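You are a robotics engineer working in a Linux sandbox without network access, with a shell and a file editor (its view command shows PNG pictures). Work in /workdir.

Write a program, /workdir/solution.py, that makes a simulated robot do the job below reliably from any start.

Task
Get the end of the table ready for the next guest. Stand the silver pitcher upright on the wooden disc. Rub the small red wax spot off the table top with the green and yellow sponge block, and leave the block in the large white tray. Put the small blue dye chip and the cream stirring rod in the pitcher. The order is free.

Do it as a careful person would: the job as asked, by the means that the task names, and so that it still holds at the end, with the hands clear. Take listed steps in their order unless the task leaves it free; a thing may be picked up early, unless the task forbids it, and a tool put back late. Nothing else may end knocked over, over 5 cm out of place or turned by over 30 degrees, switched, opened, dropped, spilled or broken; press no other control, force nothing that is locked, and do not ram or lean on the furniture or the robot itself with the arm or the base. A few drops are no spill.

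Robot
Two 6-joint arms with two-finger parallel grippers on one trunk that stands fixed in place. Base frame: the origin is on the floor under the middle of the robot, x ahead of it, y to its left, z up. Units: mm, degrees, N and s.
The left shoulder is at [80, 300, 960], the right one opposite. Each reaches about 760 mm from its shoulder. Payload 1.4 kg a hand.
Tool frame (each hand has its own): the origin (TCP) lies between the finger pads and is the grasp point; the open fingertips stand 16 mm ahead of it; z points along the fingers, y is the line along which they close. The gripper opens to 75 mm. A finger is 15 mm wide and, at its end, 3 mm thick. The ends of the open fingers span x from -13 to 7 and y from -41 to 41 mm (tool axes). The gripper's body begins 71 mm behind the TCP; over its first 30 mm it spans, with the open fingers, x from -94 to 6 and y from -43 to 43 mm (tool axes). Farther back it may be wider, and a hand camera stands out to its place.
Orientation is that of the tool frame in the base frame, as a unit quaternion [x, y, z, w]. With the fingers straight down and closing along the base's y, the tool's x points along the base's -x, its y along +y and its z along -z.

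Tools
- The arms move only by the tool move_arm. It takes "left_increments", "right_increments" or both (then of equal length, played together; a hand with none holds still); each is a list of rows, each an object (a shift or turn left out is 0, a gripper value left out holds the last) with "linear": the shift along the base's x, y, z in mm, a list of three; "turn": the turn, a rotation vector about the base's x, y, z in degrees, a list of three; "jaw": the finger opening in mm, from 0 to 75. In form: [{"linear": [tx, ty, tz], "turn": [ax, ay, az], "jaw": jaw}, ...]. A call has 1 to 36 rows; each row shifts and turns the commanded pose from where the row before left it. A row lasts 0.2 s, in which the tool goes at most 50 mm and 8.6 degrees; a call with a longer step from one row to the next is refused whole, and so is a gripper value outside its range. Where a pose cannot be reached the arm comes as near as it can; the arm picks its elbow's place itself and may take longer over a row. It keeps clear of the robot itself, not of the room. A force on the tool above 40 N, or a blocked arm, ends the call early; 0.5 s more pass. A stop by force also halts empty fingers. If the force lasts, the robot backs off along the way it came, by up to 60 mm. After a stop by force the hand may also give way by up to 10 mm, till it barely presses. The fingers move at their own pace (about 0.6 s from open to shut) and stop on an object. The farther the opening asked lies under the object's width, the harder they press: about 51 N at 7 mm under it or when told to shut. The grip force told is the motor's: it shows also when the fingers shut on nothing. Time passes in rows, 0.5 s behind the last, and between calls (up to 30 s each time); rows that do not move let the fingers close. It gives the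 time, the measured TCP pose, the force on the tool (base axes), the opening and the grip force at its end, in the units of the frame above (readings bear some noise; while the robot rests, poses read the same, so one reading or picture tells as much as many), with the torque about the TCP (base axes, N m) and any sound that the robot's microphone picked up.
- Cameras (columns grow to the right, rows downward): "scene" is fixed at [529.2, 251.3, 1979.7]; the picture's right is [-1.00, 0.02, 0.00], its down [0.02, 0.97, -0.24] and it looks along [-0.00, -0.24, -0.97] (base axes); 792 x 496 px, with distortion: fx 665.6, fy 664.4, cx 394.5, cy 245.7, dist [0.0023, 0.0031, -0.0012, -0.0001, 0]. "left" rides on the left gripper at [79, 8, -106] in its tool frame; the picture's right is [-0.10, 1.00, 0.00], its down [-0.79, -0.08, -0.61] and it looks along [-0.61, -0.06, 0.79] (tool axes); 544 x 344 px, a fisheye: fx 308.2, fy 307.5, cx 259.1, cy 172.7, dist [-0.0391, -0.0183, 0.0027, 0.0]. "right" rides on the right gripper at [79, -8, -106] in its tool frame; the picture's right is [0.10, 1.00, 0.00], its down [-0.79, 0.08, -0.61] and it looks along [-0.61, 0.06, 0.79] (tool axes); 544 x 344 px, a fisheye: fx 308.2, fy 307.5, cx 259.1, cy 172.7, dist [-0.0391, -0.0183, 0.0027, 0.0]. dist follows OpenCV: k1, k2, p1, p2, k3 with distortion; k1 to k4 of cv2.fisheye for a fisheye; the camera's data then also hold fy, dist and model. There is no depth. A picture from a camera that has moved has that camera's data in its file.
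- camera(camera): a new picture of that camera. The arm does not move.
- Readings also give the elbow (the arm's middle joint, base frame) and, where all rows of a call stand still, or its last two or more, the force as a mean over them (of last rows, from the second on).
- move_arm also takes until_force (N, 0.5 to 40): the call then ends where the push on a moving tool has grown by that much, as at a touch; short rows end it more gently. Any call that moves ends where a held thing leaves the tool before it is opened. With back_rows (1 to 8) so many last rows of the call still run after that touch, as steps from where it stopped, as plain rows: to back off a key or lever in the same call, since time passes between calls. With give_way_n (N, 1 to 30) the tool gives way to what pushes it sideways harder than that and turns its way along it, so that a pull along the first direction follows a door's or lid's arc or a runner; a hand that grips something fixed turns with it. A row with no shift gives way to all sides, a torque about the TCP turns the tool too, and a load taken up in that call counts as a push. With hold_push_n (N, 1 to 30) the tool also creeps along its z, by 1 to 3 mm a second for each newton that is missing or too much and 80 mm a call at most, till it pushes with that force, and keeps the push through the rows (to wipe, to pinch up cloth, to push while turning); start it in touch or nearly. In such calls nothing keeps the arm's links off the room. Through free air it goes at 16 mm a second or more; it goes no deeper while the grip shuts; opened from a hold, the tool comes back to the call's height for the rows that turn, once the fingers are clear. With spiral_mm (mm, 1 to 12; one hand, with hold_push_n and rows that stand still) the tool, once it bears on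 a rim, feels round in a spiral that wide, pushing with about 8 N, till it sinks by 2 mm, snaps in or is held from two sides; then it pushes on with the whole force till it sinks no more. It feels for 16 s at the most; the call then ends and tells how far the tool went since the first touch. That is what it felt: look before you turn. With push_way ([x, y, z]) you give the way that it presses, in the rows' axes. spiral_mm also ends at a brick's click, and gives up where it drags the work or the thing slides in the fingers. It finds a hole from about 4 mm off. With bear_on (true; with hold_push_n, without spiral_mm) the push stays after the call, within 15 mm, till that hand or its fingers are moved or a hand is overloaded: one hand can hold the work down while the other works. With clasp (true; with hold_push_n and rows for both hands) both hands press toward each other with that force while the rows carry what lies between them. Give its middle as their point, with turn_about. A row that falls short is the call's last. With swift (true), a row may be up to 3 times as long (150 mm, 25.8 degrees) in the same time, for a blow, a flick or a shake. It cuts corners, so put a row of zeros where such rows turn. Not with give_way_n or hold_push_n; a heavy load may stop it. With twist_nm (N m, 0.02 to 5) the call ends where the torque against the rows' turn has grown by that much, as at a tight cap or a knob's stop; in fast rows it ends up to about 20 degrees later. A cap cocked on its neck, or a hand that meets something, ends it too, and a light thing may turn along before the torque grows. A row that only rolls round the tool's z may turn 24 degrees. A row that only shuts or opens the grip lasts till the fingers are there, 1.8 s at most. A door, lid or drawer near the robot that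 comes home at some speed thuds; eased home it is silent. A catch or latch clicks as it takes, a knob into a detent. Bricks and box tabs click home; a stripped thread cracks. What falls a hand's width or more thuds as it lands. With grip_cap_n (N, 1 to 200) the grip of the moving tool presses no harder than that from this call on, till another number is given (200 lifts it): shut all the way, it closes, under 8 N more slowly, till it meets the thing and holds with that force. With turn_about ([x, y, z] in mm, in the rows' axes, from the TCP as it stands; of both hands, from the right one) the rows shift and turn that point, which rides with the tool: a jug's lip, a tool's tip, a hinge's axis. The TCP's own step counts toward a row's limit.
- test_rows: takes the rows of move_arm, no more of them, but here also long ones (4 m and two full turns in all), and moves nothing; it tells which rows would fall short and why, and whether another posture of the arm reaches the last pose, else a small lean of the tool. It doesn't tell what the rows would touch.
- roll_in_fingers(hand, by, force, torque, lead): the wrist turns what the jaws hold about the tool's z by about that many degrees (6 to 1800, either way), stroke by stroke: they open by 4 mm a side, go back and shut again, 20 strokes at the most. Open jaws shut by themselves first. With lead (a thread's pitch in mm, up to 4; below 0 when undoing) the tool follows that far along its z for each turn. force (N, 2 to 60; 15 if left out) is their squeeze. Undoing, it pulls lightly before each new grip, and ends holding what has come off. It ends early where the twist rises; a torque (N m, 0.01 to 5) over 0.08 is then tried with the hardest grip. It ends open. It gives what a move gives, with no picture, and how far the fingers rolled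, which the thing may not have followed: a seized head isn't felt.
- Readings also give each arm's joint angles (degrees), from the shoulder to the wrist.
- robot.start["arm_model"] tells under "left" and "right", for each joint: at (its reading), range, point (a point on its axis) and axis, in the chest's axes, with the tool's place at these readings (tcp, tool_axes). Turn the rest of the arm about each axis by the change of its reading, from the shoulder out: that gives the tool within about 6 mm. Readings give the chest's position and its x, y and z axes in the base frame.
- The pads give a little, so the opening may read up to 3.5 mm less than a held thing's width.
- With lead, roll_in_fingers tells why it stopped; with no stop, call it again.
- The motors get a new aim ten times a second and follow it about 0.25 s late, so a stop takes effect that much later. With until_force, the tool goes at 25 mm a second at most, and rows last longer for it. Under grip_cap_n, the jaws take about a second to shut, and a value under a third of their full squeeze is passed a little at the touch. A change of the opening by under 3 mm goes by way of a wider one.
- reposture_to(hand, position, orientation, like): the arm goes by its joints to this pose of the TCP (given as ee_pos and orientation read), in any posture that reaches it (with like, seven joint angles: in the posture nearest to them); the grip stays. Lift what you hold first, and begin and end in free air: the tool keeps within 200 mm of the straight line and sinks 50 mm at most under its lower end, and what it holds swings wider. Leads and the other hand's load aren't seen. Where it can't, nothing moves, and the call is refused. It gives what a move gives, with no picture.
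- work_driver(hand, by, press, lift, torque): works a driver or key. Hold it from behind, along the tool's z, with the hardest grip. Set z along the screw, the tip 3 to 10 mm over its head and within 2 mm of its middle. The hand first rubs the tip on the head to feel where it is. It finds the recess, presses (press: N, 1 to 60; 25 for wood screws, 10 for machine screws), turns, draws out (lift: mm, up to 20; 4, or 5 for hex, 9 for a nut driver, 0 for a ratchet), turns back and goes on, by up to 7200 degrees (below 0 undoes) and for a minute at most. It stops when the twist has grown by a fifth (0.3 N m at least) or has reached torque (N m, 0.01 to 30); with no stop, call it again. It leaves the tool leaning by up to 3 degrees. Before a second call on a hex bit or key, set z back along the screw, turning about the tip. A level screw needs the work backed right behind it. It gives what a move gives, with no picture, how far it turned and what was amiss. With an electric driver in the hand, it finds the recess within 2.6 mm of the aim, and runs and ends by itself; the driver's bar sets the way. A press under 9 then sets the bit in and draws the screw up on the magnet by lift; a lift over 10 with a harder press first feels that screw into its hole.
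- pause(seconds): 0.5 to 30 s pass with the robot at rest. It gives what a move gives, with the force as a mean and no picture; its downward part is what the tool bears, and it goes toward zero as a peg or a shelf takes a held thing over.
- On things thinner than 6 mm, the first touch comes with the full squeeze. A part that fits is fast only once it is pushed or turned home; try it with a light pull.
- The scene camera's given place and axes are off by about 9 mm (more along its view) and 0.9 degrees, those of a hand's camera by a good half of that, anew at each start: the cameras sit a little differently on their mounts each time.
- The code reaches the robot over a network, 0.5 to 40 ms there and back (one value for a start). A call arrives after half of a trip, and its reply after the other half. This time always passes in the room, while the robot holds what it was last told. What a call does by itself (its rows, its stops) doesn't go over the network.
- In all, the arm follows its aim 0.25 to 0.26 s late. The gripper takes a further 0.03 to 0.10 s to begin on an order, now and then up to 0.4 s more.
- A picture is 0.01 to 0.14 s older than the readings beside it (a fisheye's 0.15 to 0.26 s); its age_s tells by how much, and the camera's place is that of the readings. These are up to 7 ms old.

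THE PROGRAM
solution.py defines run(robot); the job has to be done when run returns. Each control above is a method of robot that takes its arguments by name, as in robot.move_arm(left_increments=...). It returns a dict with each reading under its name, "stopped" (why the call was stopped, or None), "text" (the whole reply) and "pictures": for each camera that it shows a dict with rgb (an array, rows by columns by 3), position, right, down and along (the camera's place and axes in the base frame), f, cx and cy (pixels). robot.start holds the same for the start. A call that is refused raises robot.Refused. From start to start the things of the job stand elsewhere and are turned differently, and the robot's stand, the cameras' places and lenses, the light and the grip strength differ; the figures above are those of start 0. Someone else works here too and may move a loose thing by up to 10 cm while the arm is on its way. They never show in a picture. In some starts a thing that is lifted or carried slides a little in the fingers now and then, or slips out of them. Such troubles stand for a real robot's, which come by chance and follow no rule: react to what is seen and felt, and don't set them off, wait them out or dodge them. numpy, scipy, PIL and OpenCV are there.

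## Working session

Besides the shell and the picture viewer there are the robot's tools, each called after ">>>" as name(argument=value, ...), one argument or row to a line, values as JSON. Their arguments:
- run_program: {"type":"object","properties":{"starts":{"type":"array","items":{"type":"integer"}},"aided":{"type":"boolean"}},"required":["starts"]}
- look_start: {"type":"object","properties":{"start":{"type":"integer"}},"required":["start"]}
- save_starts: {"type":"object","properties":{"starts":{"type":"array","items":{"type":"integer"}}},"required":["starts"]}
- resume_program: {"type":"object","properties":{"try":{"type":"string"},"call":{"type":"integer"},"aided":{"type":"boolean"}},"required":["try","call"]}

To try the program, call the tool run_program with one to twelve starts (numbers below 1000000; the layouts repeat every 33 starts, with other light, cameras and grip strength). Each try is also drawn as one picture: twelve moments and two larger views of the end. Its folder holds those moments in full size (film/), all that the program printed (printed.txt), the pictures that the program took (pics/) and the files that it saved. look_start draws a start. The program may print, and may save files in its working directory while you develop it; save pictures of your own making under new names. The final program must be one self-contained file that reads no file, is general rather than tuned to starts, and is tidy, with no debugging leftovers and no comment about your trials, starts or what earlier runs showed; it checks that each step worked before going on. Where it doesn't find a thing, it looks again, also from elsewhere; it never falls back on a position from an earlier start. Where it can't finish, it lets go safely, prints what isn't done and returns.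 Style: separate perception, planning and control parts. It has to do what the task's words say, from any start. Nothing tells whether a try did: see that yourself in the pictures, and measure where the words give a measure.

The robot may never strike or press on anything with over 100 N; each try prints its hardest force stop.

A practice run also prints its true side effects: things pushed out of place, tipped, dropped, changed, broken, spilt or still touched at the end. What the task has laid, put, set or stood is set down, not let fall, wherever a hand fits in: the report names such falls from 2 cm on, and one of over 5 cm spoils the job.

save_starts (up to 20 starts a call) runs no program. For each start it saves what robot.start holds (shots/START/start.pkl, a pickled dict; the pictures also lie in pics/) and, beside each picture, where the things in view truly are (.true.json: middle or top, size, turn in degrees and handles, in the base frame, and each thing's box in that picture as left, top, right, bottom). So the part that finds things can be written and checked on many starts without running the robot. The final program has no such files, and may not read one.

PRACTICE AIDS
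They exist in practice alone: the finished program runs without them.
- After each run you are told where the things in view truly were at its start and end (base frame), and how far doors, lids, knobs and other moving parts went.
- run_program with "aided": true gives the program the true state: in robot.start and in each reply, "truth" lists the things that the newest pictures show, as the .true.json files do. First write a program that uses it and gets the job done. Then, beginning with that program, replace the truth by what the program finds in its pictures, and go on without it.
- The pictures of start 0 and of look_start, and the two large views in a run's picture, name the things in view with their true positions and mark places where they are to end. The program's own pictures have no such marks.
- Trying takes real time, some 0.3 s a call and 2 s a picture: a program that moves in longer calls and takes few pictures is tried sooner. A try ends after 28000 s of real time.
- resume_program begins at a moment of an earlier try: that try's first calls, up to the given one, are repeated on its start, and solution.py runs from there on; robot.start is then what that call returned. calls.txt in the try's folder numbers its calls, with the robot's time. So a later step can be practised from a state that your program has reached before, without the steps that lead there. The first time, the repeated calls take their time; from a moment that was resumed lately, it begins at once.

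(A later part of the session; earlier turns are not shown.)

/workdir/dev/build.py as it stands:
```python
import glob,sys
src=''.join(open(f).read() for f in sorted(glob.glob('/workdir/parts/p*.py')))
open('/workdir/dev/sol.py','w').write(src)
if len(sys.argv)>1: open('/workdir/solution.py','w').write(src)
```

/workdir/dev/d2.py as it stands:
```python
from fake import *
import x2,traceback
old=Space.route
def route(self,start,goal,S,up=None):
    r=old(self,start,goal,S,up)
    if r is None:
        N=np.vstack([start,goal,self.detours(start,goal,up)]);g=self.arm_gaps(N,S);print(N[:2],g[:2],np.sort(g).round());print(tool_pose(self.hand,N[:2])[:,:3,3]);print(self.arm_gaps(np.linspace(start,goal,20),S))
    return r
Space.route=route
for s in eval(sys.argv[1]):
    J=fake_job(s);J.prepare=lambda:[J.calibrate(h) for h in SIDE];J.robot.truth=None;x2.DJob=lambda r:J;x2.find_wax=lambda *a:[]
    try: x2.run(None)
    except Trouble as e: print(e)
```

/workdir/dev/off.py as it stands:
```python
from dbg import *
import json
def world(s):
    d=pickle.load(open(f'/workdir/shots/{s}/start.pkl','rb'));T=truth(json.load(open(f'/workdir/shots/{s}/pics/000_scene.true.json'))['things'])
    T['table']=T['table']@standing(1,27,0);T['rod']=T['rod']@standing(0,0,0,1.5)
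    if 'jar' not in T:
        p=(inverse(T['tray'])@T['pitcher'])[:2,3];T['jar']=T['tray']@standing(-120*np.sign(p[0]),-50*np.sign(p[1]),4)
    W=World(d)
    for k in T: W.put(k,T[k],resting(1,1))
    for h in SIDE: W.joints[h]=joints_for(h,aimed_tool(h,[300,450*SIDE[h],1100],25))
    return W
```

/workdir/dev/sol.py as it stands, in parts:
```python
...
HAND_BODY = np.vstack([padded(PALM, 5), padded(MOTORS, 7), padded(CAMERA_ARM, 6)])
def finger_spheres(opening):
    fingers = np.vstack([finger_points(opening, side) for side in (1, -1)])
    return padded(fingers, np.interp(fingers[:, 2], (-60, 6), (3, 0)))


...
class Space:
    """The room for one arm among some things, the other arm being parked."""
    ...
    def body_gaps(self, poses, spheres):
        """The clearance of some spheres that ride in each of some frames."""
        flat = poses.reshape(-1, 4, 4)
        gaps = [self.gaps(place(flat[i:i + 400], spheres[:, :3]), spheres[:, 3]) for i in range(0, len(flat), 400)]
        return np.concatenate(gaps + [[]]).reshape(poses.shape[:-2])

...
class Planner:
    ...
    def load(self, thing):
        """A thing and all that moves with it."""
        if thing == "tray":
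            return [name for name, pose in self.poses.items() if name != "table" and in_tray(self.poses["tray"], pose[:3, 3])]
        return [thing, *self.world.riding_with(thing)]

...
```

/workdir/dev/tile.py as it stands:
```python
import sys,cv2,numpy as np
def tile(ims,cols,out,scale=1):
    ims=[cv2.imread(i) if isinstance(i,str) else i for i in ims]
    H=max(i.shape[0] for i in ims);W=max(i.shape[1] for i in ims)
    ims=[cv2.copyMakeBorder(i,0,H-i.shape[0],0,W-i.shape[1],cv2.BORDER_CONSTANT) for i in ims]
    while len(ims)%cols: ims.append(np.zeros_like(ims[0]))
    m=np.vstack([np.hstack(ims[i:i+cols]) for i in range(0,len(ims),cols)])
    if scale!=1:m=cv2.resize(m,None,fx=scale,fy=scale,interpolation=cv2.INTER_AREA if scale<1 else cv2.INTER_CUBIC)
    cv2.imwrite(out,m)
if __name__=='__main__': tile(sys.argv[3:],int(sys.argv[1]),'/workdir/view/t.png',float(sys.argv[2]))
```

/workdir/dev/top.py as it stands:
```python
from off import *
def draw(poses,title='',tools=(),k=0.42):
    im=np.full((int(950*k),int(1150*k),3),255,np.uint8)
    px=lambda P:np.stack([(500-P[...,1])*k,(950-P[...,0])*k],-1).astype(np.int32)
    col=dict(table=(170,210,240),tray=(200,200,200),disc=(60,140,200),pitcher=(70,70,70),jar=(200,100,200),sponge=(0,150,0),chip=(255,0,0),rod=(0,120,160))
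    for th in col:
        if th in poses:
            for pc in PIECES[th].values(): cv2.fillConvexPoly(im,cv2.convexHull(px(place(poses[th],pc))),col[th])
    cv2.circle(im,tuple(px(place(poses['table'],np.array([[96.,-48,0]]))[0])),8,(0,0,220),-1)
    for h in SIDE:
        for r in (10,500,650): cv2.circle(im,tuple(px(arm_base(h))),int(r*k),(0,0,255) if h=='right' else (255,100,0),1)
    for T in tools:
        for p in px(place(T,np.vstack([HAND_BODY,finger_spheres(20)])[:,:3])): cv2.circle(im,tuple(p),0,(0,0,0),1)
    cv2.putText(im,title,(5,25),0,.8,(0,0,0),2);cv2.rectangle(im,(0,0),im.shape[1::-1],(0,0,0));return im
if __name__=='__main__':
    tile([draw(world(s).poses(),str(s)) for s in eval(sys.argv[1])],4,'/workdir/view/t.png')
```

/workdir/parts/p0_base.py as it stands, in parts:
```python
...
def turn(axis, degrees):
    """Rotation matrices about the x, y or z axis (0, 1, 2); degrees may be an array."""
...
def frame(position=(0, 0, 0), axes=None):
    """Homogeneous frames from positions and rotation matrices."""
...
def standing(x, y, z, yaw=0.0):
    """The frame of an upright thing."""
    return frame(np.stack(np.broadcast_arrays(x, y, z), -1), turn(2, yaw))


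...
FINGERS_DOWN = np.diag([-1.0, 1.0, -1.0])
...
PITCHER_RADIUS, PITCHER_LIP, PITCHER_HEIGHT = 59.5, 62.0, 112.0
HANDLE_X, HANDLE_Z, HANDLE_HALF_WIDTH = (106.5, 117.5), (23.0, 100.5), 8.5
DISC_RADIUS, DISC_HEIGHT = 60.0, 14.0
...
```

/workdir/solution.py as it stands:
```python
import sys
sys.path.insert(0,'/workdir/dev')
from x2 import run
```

View /workdir/start0/pics/000_scene.png

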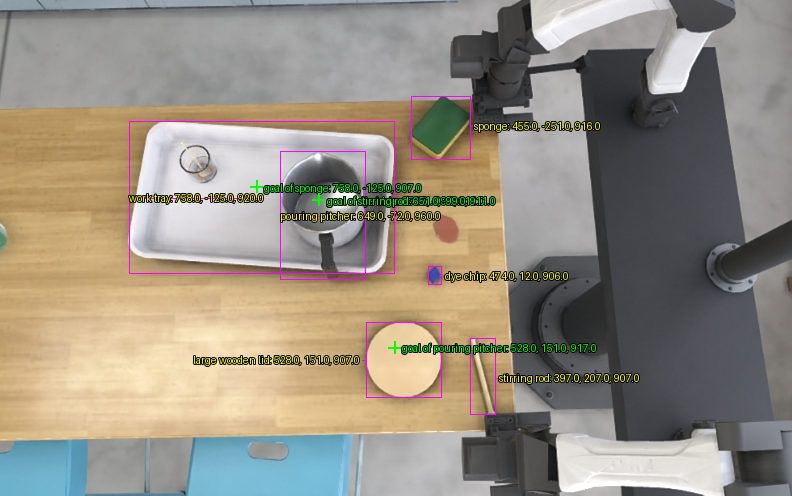

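```bash
cd /workdir/dev; python3 build.py; python3 top.py "range(0,16)"; cp ../view/t.png ../view/t1.png; python3 top.py "range(16,33)"; cp ../view/t.png ../view/t2.png; cat ../runs/010_start3/calls.txt | head -30; python3 - <<'E'
import pickle
L=pickle.load(open('/workdir/runs/010_start3/log.pkl','rb'))
for i in (0,18,20,21): print(L[i]['rep']['text'],'\n')
print(L[0]['rep'].keys())
E
```

```text
1 3.3 s move_arm
2 6.6 s move_arm
3 6.6 s camera
4 12.8 s move_arm
5 12.8 s camera
6 15.9 s move_arm
7 15.9 s camera
8 20.8 s move_arm
9 24.7 s move_arm
10 24.7 s camera
11 27.9 s move_arm
12 27.9 s camera
13 32.9 s move_arm
14 45.0 s move_arm
15 49.4 s move_arm
16 49.5 s camera
17 51.7 s move_arm
18 51.8 s camera
19 54.2 s move_arm
20 56.1 s move_arm
21 57.5 s move_arm
22 60.4 s move_arm
23 62.0 s move_arm
24 63.5 s move_arm
25 63.5 s camera
26 70.7 s move_arm
27 70.7 s camera
28 74.0 s move_arm
29 75.3 s move_arm
30 76.7 s move_arm
clock: 3.3
left_ee_pos: [298.8, 451.8, 1099.7]
left_orientation: [-0.267, 0.939, 0.062, 0.207]
left_force: [1.9, 0.7, 2.9]
left_mean force: [2.25, 0.3, 2.7]
left_wrist_torque: [0.03, 0.05, -0.06]
left_opening: 75.0
left_finger_force: 0.1
left_joint angles: [-32.3, -5.2, 0.0, 82.2, 78.0, 90.1, -0.6]
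left_elbow: [56.8, 299.4, 1223.4]
right_ee_pos: [377.3, -407.4, 885.0]
right_orientation: [0.004, 1.0, -0.003, -0.002]
right_force: [-0.1, 0.3, 0.6]
right_mean force: [-0.05, 0.1, -0.14]
right_wrist_torque: [-0.01, 0.02, 0.04]
right_opening: 74.8
right_finger_force: 0.0
right_joint angles: [-16.4, 26.0, 0.0, 94.4, 59.8, 90.3, -16.1]
right_elbow: [191.5, -338.5, 1198.5]
left joints allow a turn about the tool's z of: [120.0, -120.0]
chest position: [-0.1, 0.1, 959.9]
chest axes: [[1.0, 0.0, 0.0], [0.0, 1.0, 0.0], [0.0, 0.0, 1.0]] 

clock: 74.0
left_ee_pos: [279.5, -38.6, 991.5]
left_orientation: [-0.061, 0.858, 0.043, 0.508]
left_force: [-0.7, -0.6, -3.2]
left_mean force: [-0.56, -1.21, -3.98]
left_wrist_torque: [-0.04, 0.13, 0.02]
left_opening: 20.0
left_finger_force: 51.2
left_joint angles: [75.0, 19.2, 0.0, 90.6, 59.3, 150.8, 76.8]
left_elbow: [88.4, 196.9, 1208.0]
right_ee_pos: [299.5, -453.3, 1100.5]
right_orientation: [0.271, 0.938, -0.065, 0.207]
right_force: [-0.9, 1.1, -0.6]
right_mean force: [-0.66, 0.96, -1.29]
right_wrist_torque: [-0.05, 0.0, -0.05]
right_opening: 74.8
right_finger_force: 0.2
right_joint angles: [-32.3, -4.9, 0.0, 81.9, 78.0, 90.5, -0.2]
right_elbow: [57.0, -297.4, 1225.9]
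left joints allow a turn about the tool's z of: [200.0, -40.0]
chest position: [-0.1, 0.1, 959.9]
chest axes: [[1.0, 0.0, 0.0], [0.0, 1.0, 0.0], [0.0, 0.0, 1.0]] 

clock: 76.7
left_ee_pos: [280.6, -38.6, 992.3]
left_orientation: [-0.063, 0.862, 0.042, 0.501]
left_force: [-1.3, -2.6, -2.5]
left_mean force: [-0.48, -3.1, -2.3]
left_wrist_torque: [0.0, 0.12, -0.01]
left_opening: 20.0
left_finger_force: 50.9
left_joint angles: [74.5, 19.1, 0.0, 90.1, 59.5, 149.6, 76.3]
left_elbow: [88.4, 196.9, 1208.0]
right_ee_pos: [299.5, -453.3, 1100.5]
right_orientation: [0.271, 0.938, -0.065, 0.207]
right_force: [0.2, 1.0, -1.2]
right_mean force: [-0.91, 0.93, -1.11]
right_wrist_torque: [-0.02, -0.01, -0.03]
right_opening: 74.8
right_finger_force: 0.1
right_joint angles: [-32.3, -4.9, 0.0, 81.9, 78.0, 90.5, -0.2]
right_elbow: [57.0, -297.4, 1225.9]
left joints allow a turn about the tool's z of: [200.0, -40.0]
chest position: [-0.1, 0.1, 959.9]
chest axes: [[1.0, 0.0, 0.0], [0.0, 1.0, 0.0], [0.0, 0.0, 1.0]] 

clock: 78.0
left_ee_pos: [279.5, -38.5, 990.4]
left_orientation: [-0.062, 0.866, 0.043, 0.494]
left_force: [0.5, -2.0, -0.5]
left_mean force: [-0.61, -2.55, -1.05]
left_wrist_torque: [0.01, 0.11, -0.01]
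left_opening: 20.0
left_finger_force: 50.9
left_joint angles: [74.4, 19.1, 0.0, 90.1, 59.7, 148.8, 76.3]
left_elbow: [85.4, 194.1, 1209.0]
right_ee_pos: [299.5, -453.3, 1100.5]
right_orientation: [0.271, 0.938, -0.065, 0.207]
right_force: [-1.3, 0.0, -1.2]
right_mean force: [-0.82, 1.09, -0.79]
right_wrist_torque: [-0.02, -0.03, -0.05]
right_opening: 74.8
right_finger_force: 0.1
right_joint angles: [-32.3, -4.9, 0.0, 81.9, 78.0, 90.5, -0.2]
right_elbow: [57.0, -297.4, 1225.9]
left joints allow a turn about the tool's z of: [200.0, -40.0]
chest position: [-0.1, 0.1, 959.9]
chest axes: [[1.0, 0.0, 0.0], [0.0, 1.0, 0.0], [0.0, 0.0, 1.0]] 

dict_keys(['stopped', 'text', 'clock', 'left_ee_pos', 'left_orientation', 'left_force', 'left_mean force', 'left_wrist_torque', 'left_opening', 'left_finger_force', 'left_joint angles', 'left_elbow', 'right_ee_pos', 'right_orientation', 'right_force', 'right_mean force', 'right_wrist_torque', 'right_opening', 'right_finger_force', 'right_joint angles', 'right_elbow', "left joints allow a turn about the tool's z of", 'chest position', 'chest axes'])
```

View /workdir/view/t1.png

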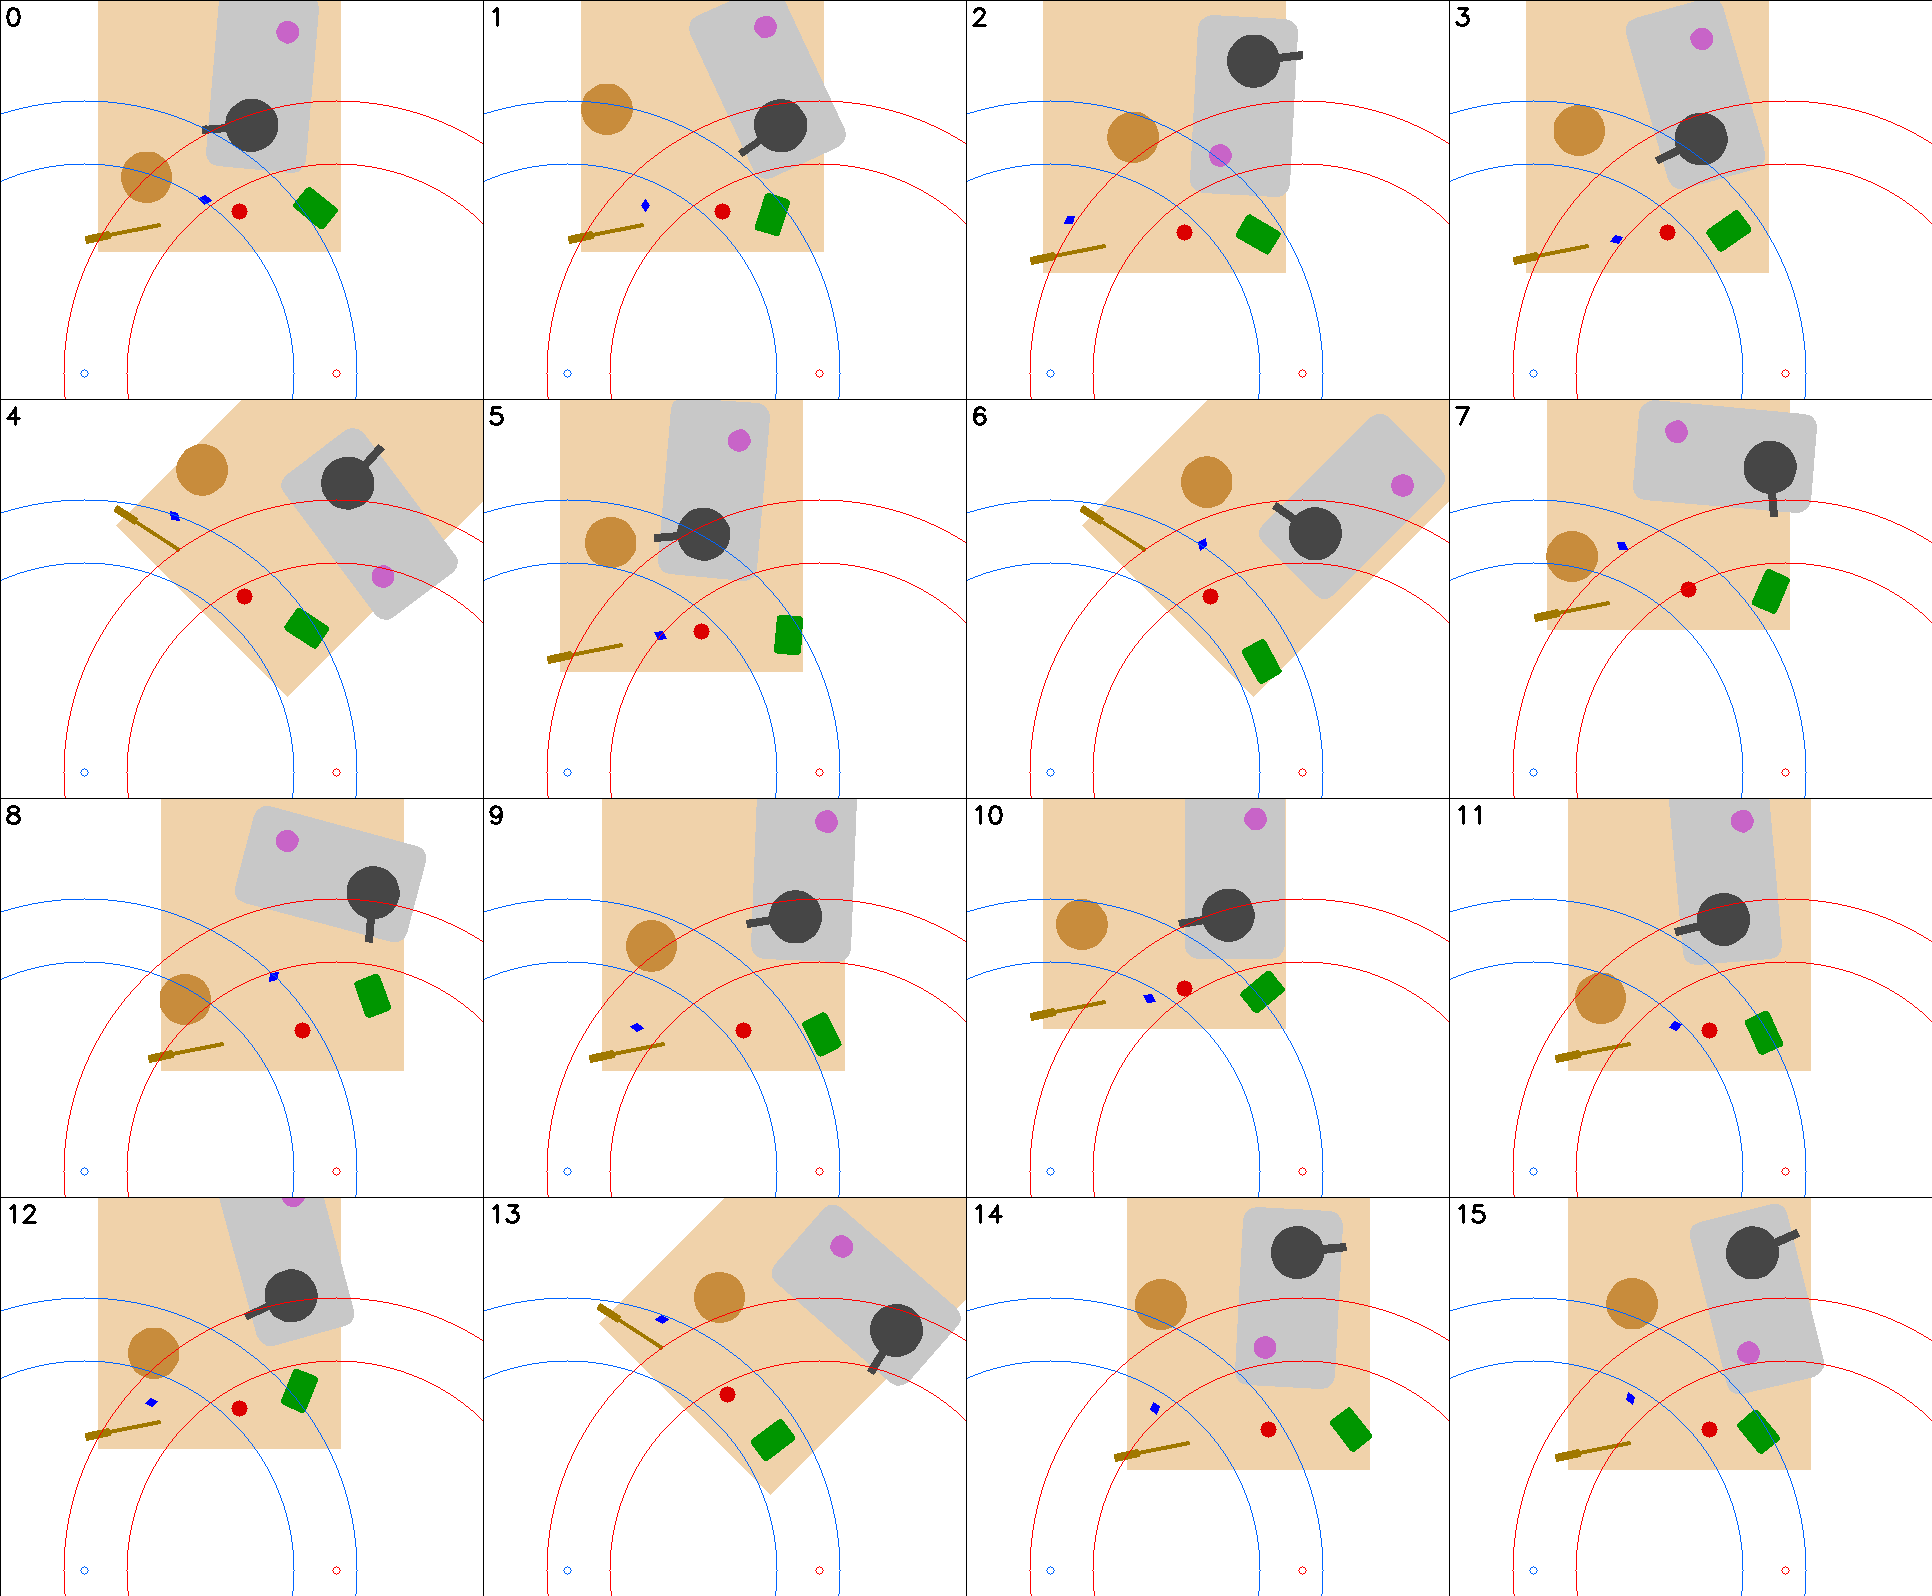

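View /workdir/view/t2.png

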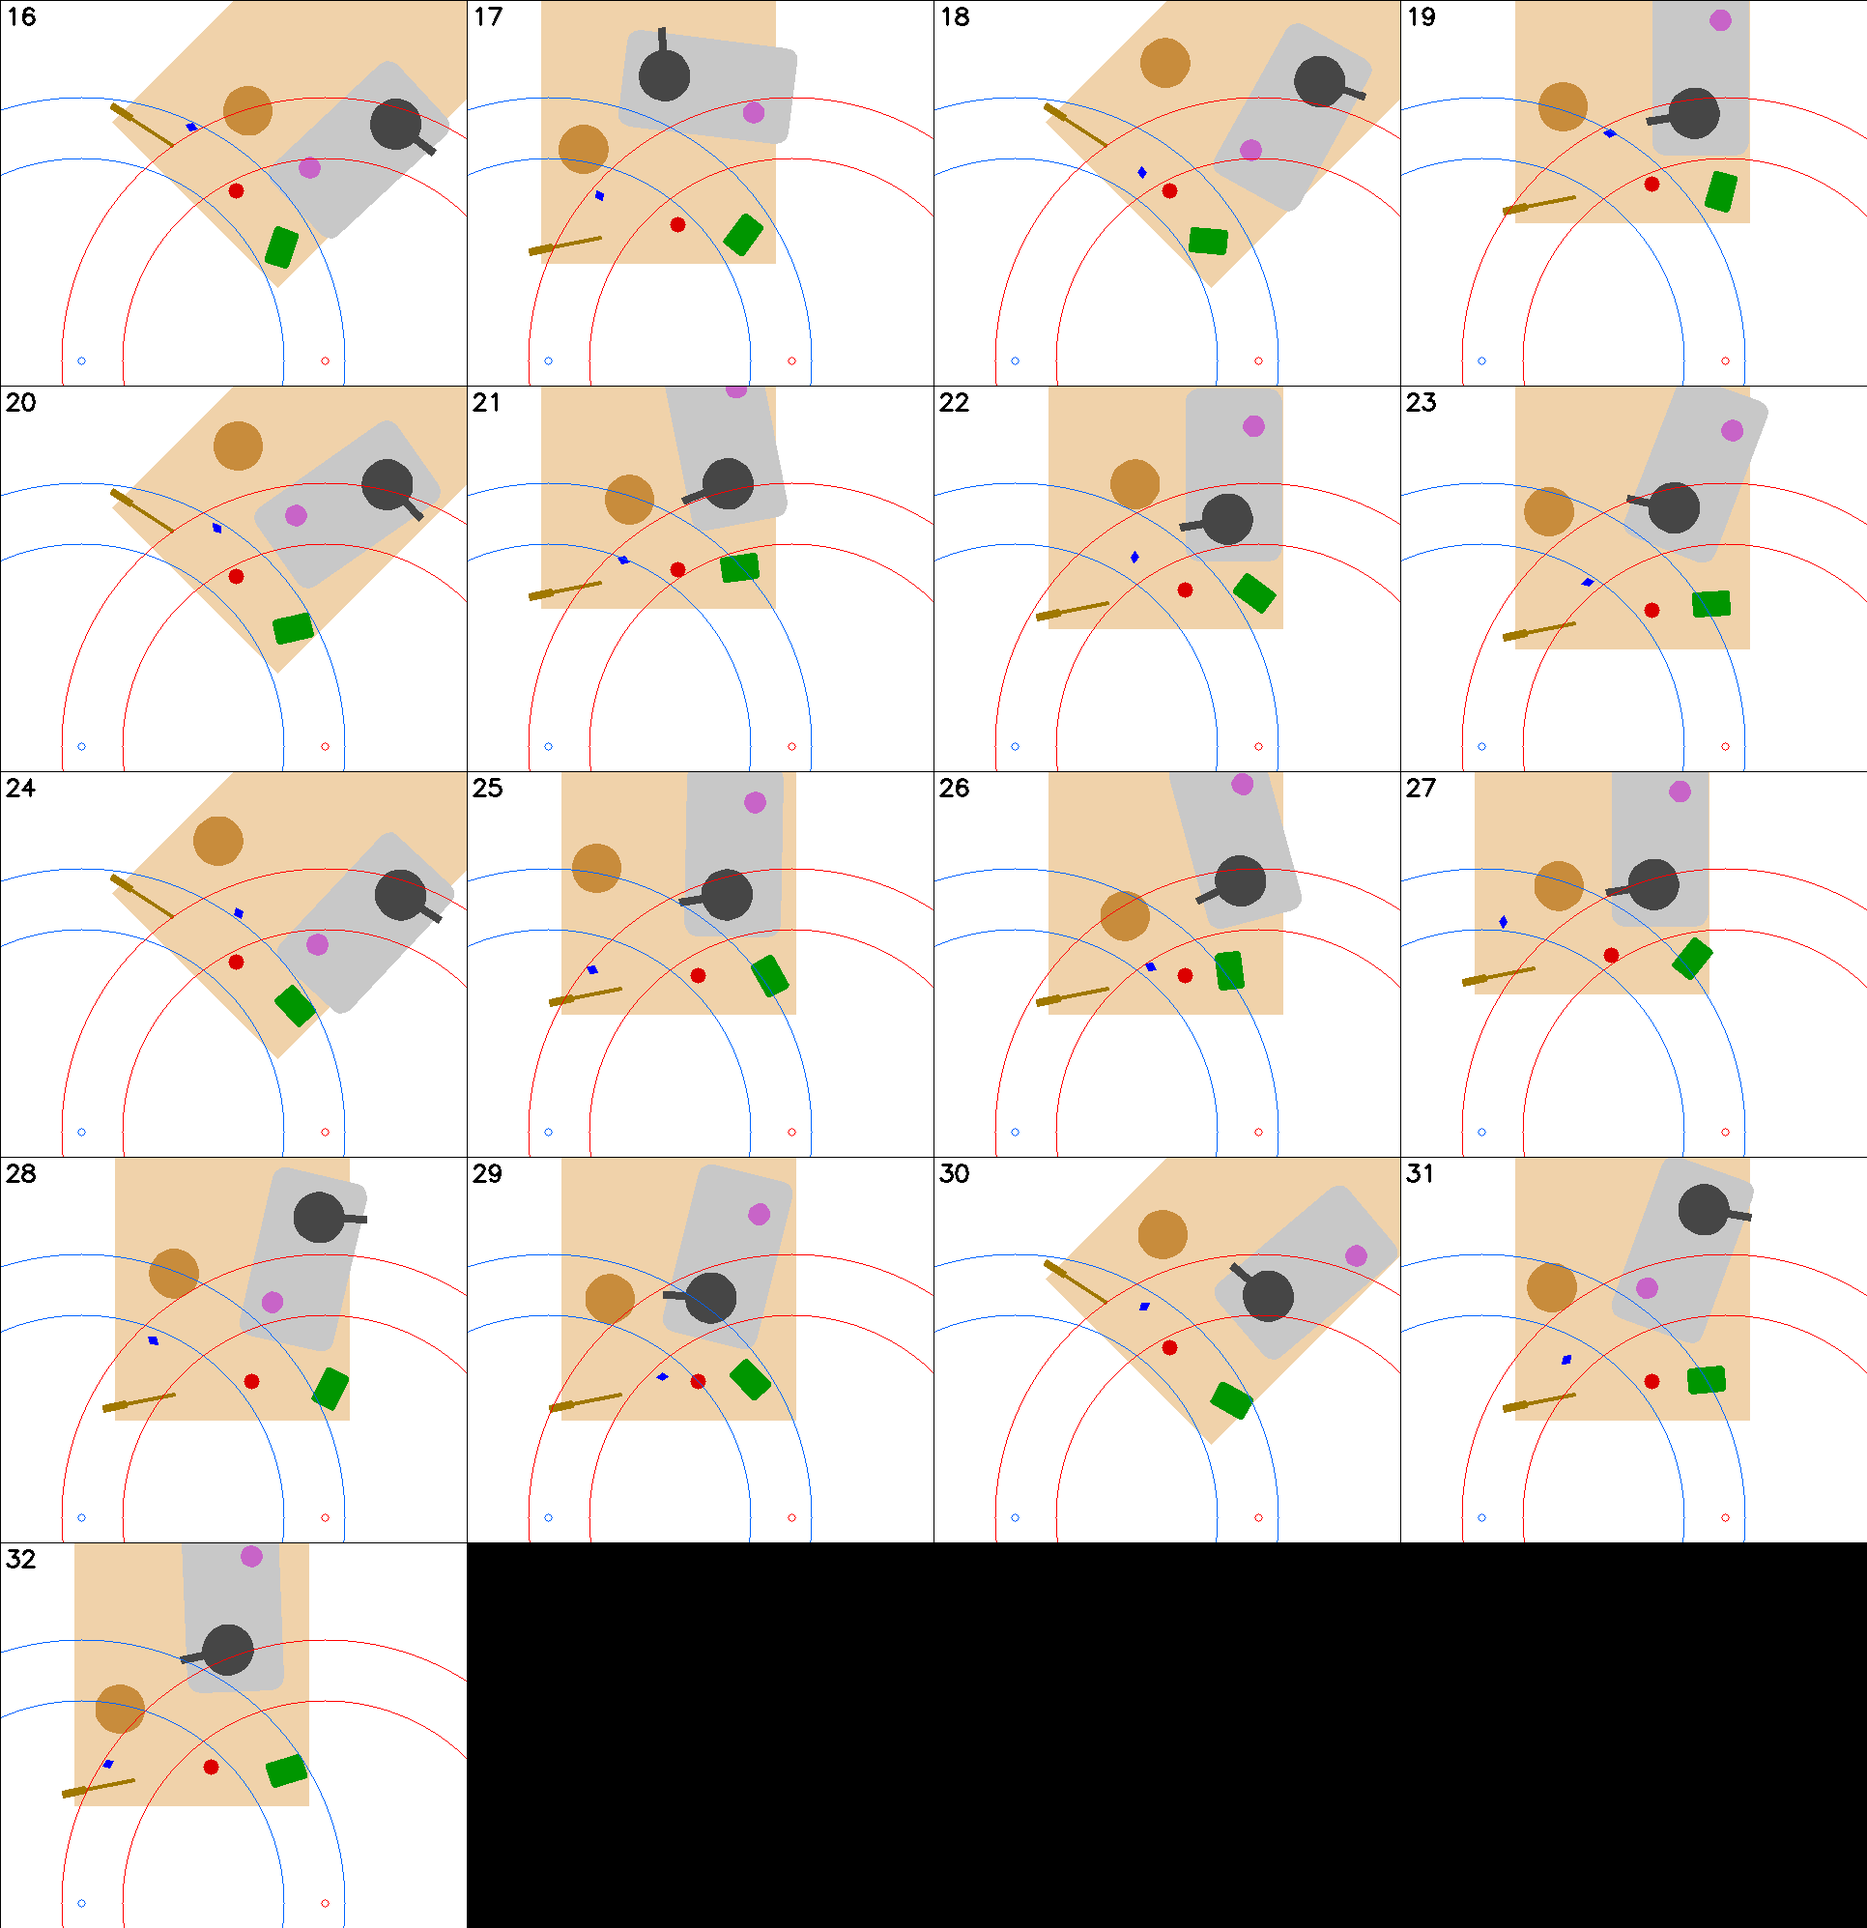

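```bash
cd /workdir; df -h . | tail -1; ls runs/010_start3/pics | head -70 | tr '\n' ' '; cat runs/010_start3/pics/$(ls runs/010_start3/pics | grep json | head -2 | tail -1) | head -40; python3 - <<'E'
import cv2,glob,sys
sys.path.insert(0,'dev')
from tile import tile
ims=[]
for r in ('010_start3','010_start9'):
    fs=sorted(glob.glob(f'runs/{r}/pics/*scene.png'))
    for f in fs[-3:]:
        im=cv2.imread(f);ims.append(cv2.resize(im[120:440,260:600],None,fx=1.8,fy=1.8,interpolation=cv2.INTER_CUBIC))
tile(ims,3,'view/t.png')
E
```

```text
/dev/vda        252G  2.0G   80G   3% /
000_left.json 000_left.png 000_right.json 000_right.png 000_scene.json 000_scene.png 004_scene.json 004_scene.png 007_left.json 007_left.png 009_left.json 009_left.png 013_right.json 013_right.png 016_right.json 016_right.png 021_left.json 021_left.png 024_left.json 024_left.png 033_left.json 033_left.png 036_left.json 036_left.png 048_left.json 048_left.png 051_scene.json 051_scene.png 055_left.json 055_left.png 057_left.json 057_left.png 066_left.json 066_left.png 078_left.json 078_left.png 080_scene.json 080_scene.png 083_left.json 083_left.png 086_left.json 086_left.png 092_left.json 092_left.png 096_left.json 096_left.png 106_left.json 106_left.png 109_scene.json 109_scene.png 112_left.json 112_left.png 114_left.json 114_left.png 121_left.json 121_left.png 124_scene.json 124_scene.png 126_left.json 126_left.png 137_left.json 137_left.png 139_scene.json 139_scene.png {"position": [298.3, -414.1, 991.1], "right": [-0.0896, 0.996, -0.0051], "down": [0.7899, 0.0741, 0.6086], "along": [0.6065, 0.0506, -0.7934], "f": 308.2, "cx": 259.1, "cy": 172.7, "fy": 307.5, "dist": [-0.0391, -0.0183, 0.0027, 0.0], "model": "fisheye", "age_s": 0.203}
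```

View /workdir/view/t.png

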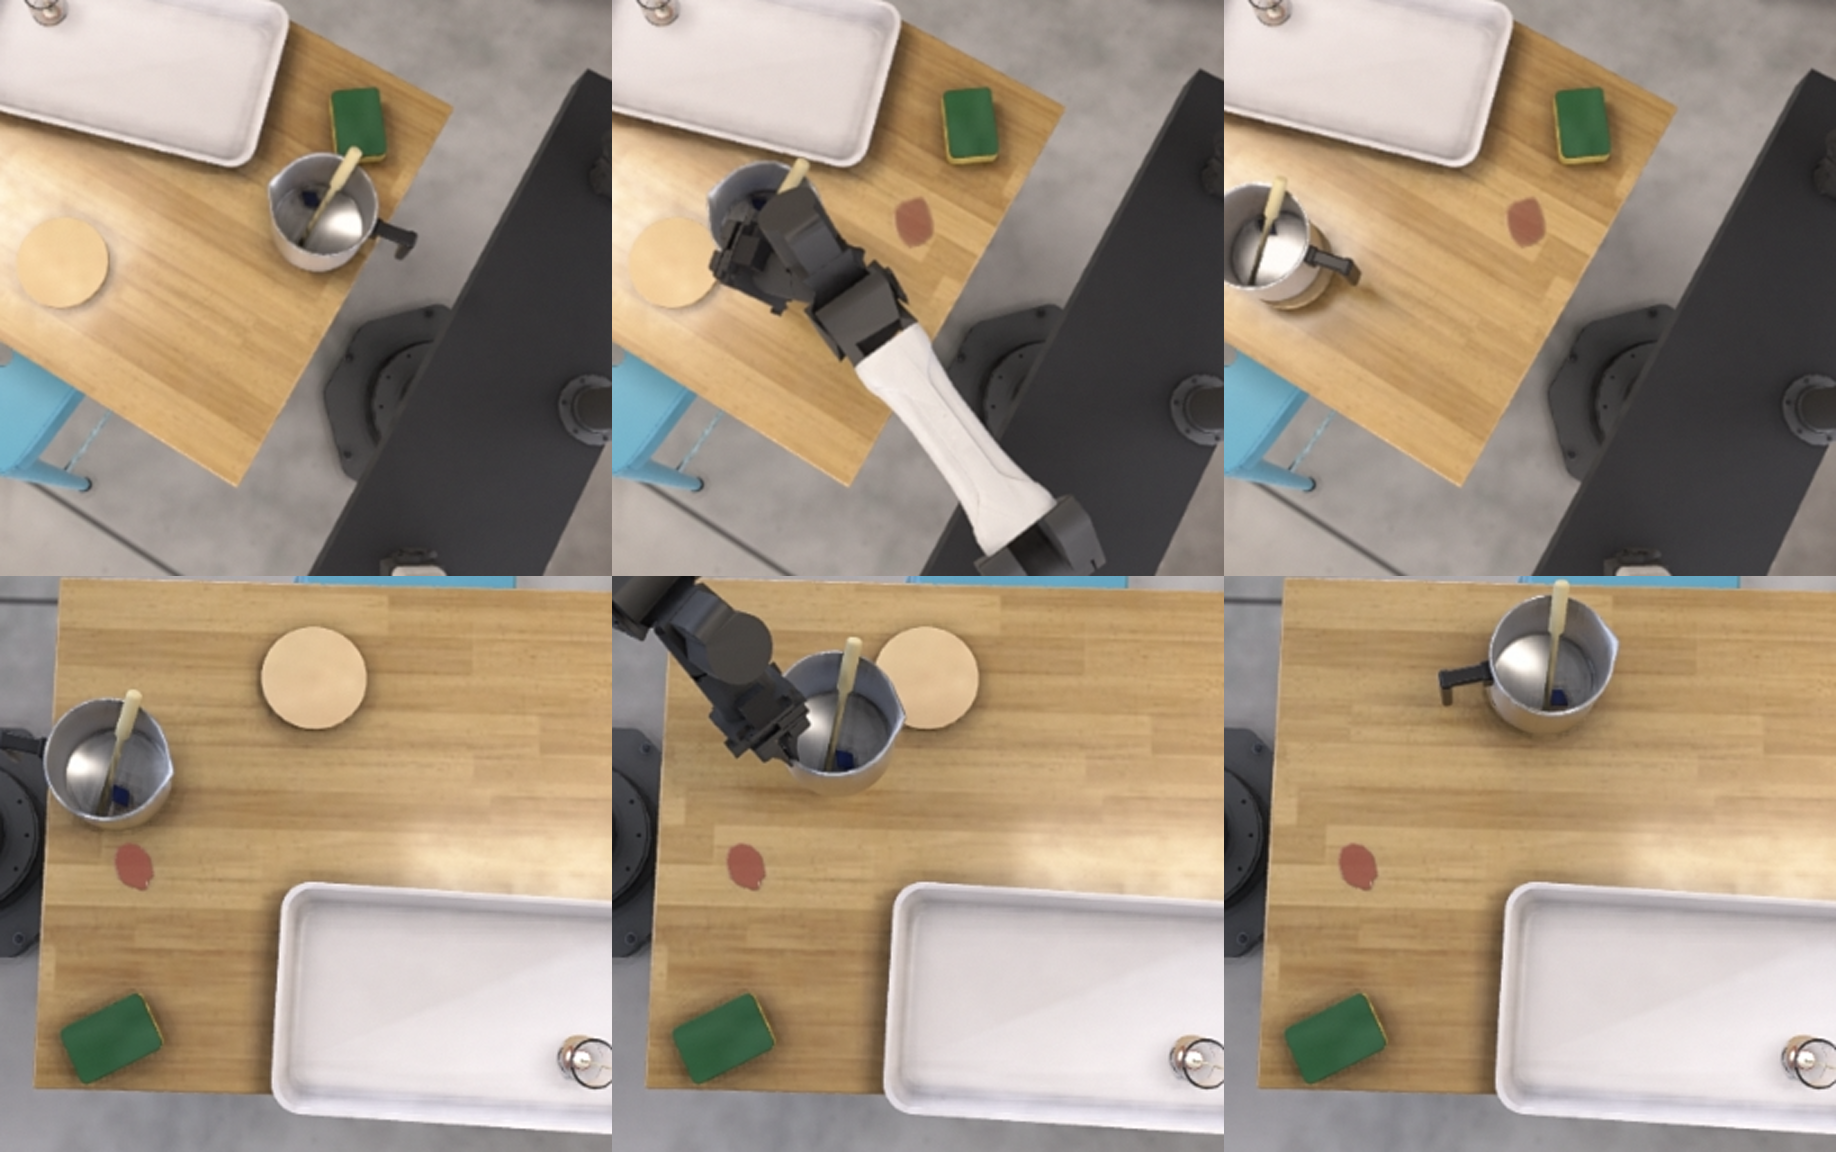

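```bash
cd /workdir; sed -i 's/(106.5, 117.5), (23.0, 100.5), 8.5/(106.5, 117.5), (23.0, 100.5), 11.0/' parts/p0_base.py; python3 dev/build.py; cd dev; cat > /tmp/dip.py <<'E'
from off import *
W=world(0);S=Space(W,'left',{'pitcher':standing(2000,0,0,90)})
for lean in (0,15,20,25,30,35,40,45,50,55,60,65):
  for roll in (0,):
    o=[]
    for gb,gf in ((3,6),(9,9),(16,12)):
        out,z=np.meshgrid(np.arange(-40,41,2.),np.arange(40,150,2.));out=out.ravel();z=z.ravel()
        T=frame(np.stack([2000+out,0*out,z],1),turn(1,-lean)@turn(2,roll)@FINGERS_DOWN)
        ok=(S.body_gaps(T,HAND_BODY)>=gb)&(S.body_gaps(T,np.vstack([finger_spheres(29),[[0,0,8,14]]]))>=gf)
        i=np.flatnonzero(ok);i=i[z[i]<=z[i].min()+2];o.append((float(out[i].min()),float(out[i].max()),float(z[i].max())))
    print(lean,roll,o)
E
cp /tmp/dip.py d2.py; python3 d2.py
```

```text
0 0 [(-34.0, -18.0, 78.0), (-32.0, -20.0, 84.0), (-28.0, -22.0, 86.0)]
15 0 [(-12.0, -8.0, 64.0), (-12.0, -6.0, 72.0), (-12.0, -4.0, 78.0)]
20 0 [(-6.0, -2.0, 62.0), (-4.0, 2.0, 70.0), (-4.0, 0.0, 76.0)]
25 0 [(2.0, 2.0, 60.0), (2.0, 6.0, 68.0), (2.0, 6.0, 76.0)]
30 0 [(6.0, 14.0, 62.0), (8.0, 12.0, 68.0), (8.0, 12.0, 76.0)]
35 0 [(18.0, 18.0, 60.0), (12.0, 20.0, 72.0), (10.0, 18.0, 80.0)]
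40 0 [(20.0, 24.0, 66.0), (16.0, 24.0, 76.0), (14.0, 22.0, 84.0)]
45 0 [(28.0, 30.0, 66.0), (18.0, 28.0, 80.0), (16.0, 24.0, 88.0)]
50 0 [(28.0, 30.0, 76.0), (20.0, 28.0, 86.0), (14.0, 24.0, 94.0)]
55 0 [(24.0, 30.0, 84.0), (20.0, 28.0, 92.0), (12.0, 24.0, 100.0)]
60 0 [(22.0, 30.0, 92.0), (18.0, 28.0, 98.0), (8.0, 24.0, 106.0)]
65 0 [(24.0, 30.0, 98.0), (16.0, 28.0, 104.0), (2.0, 24.0, 112.0)]
```

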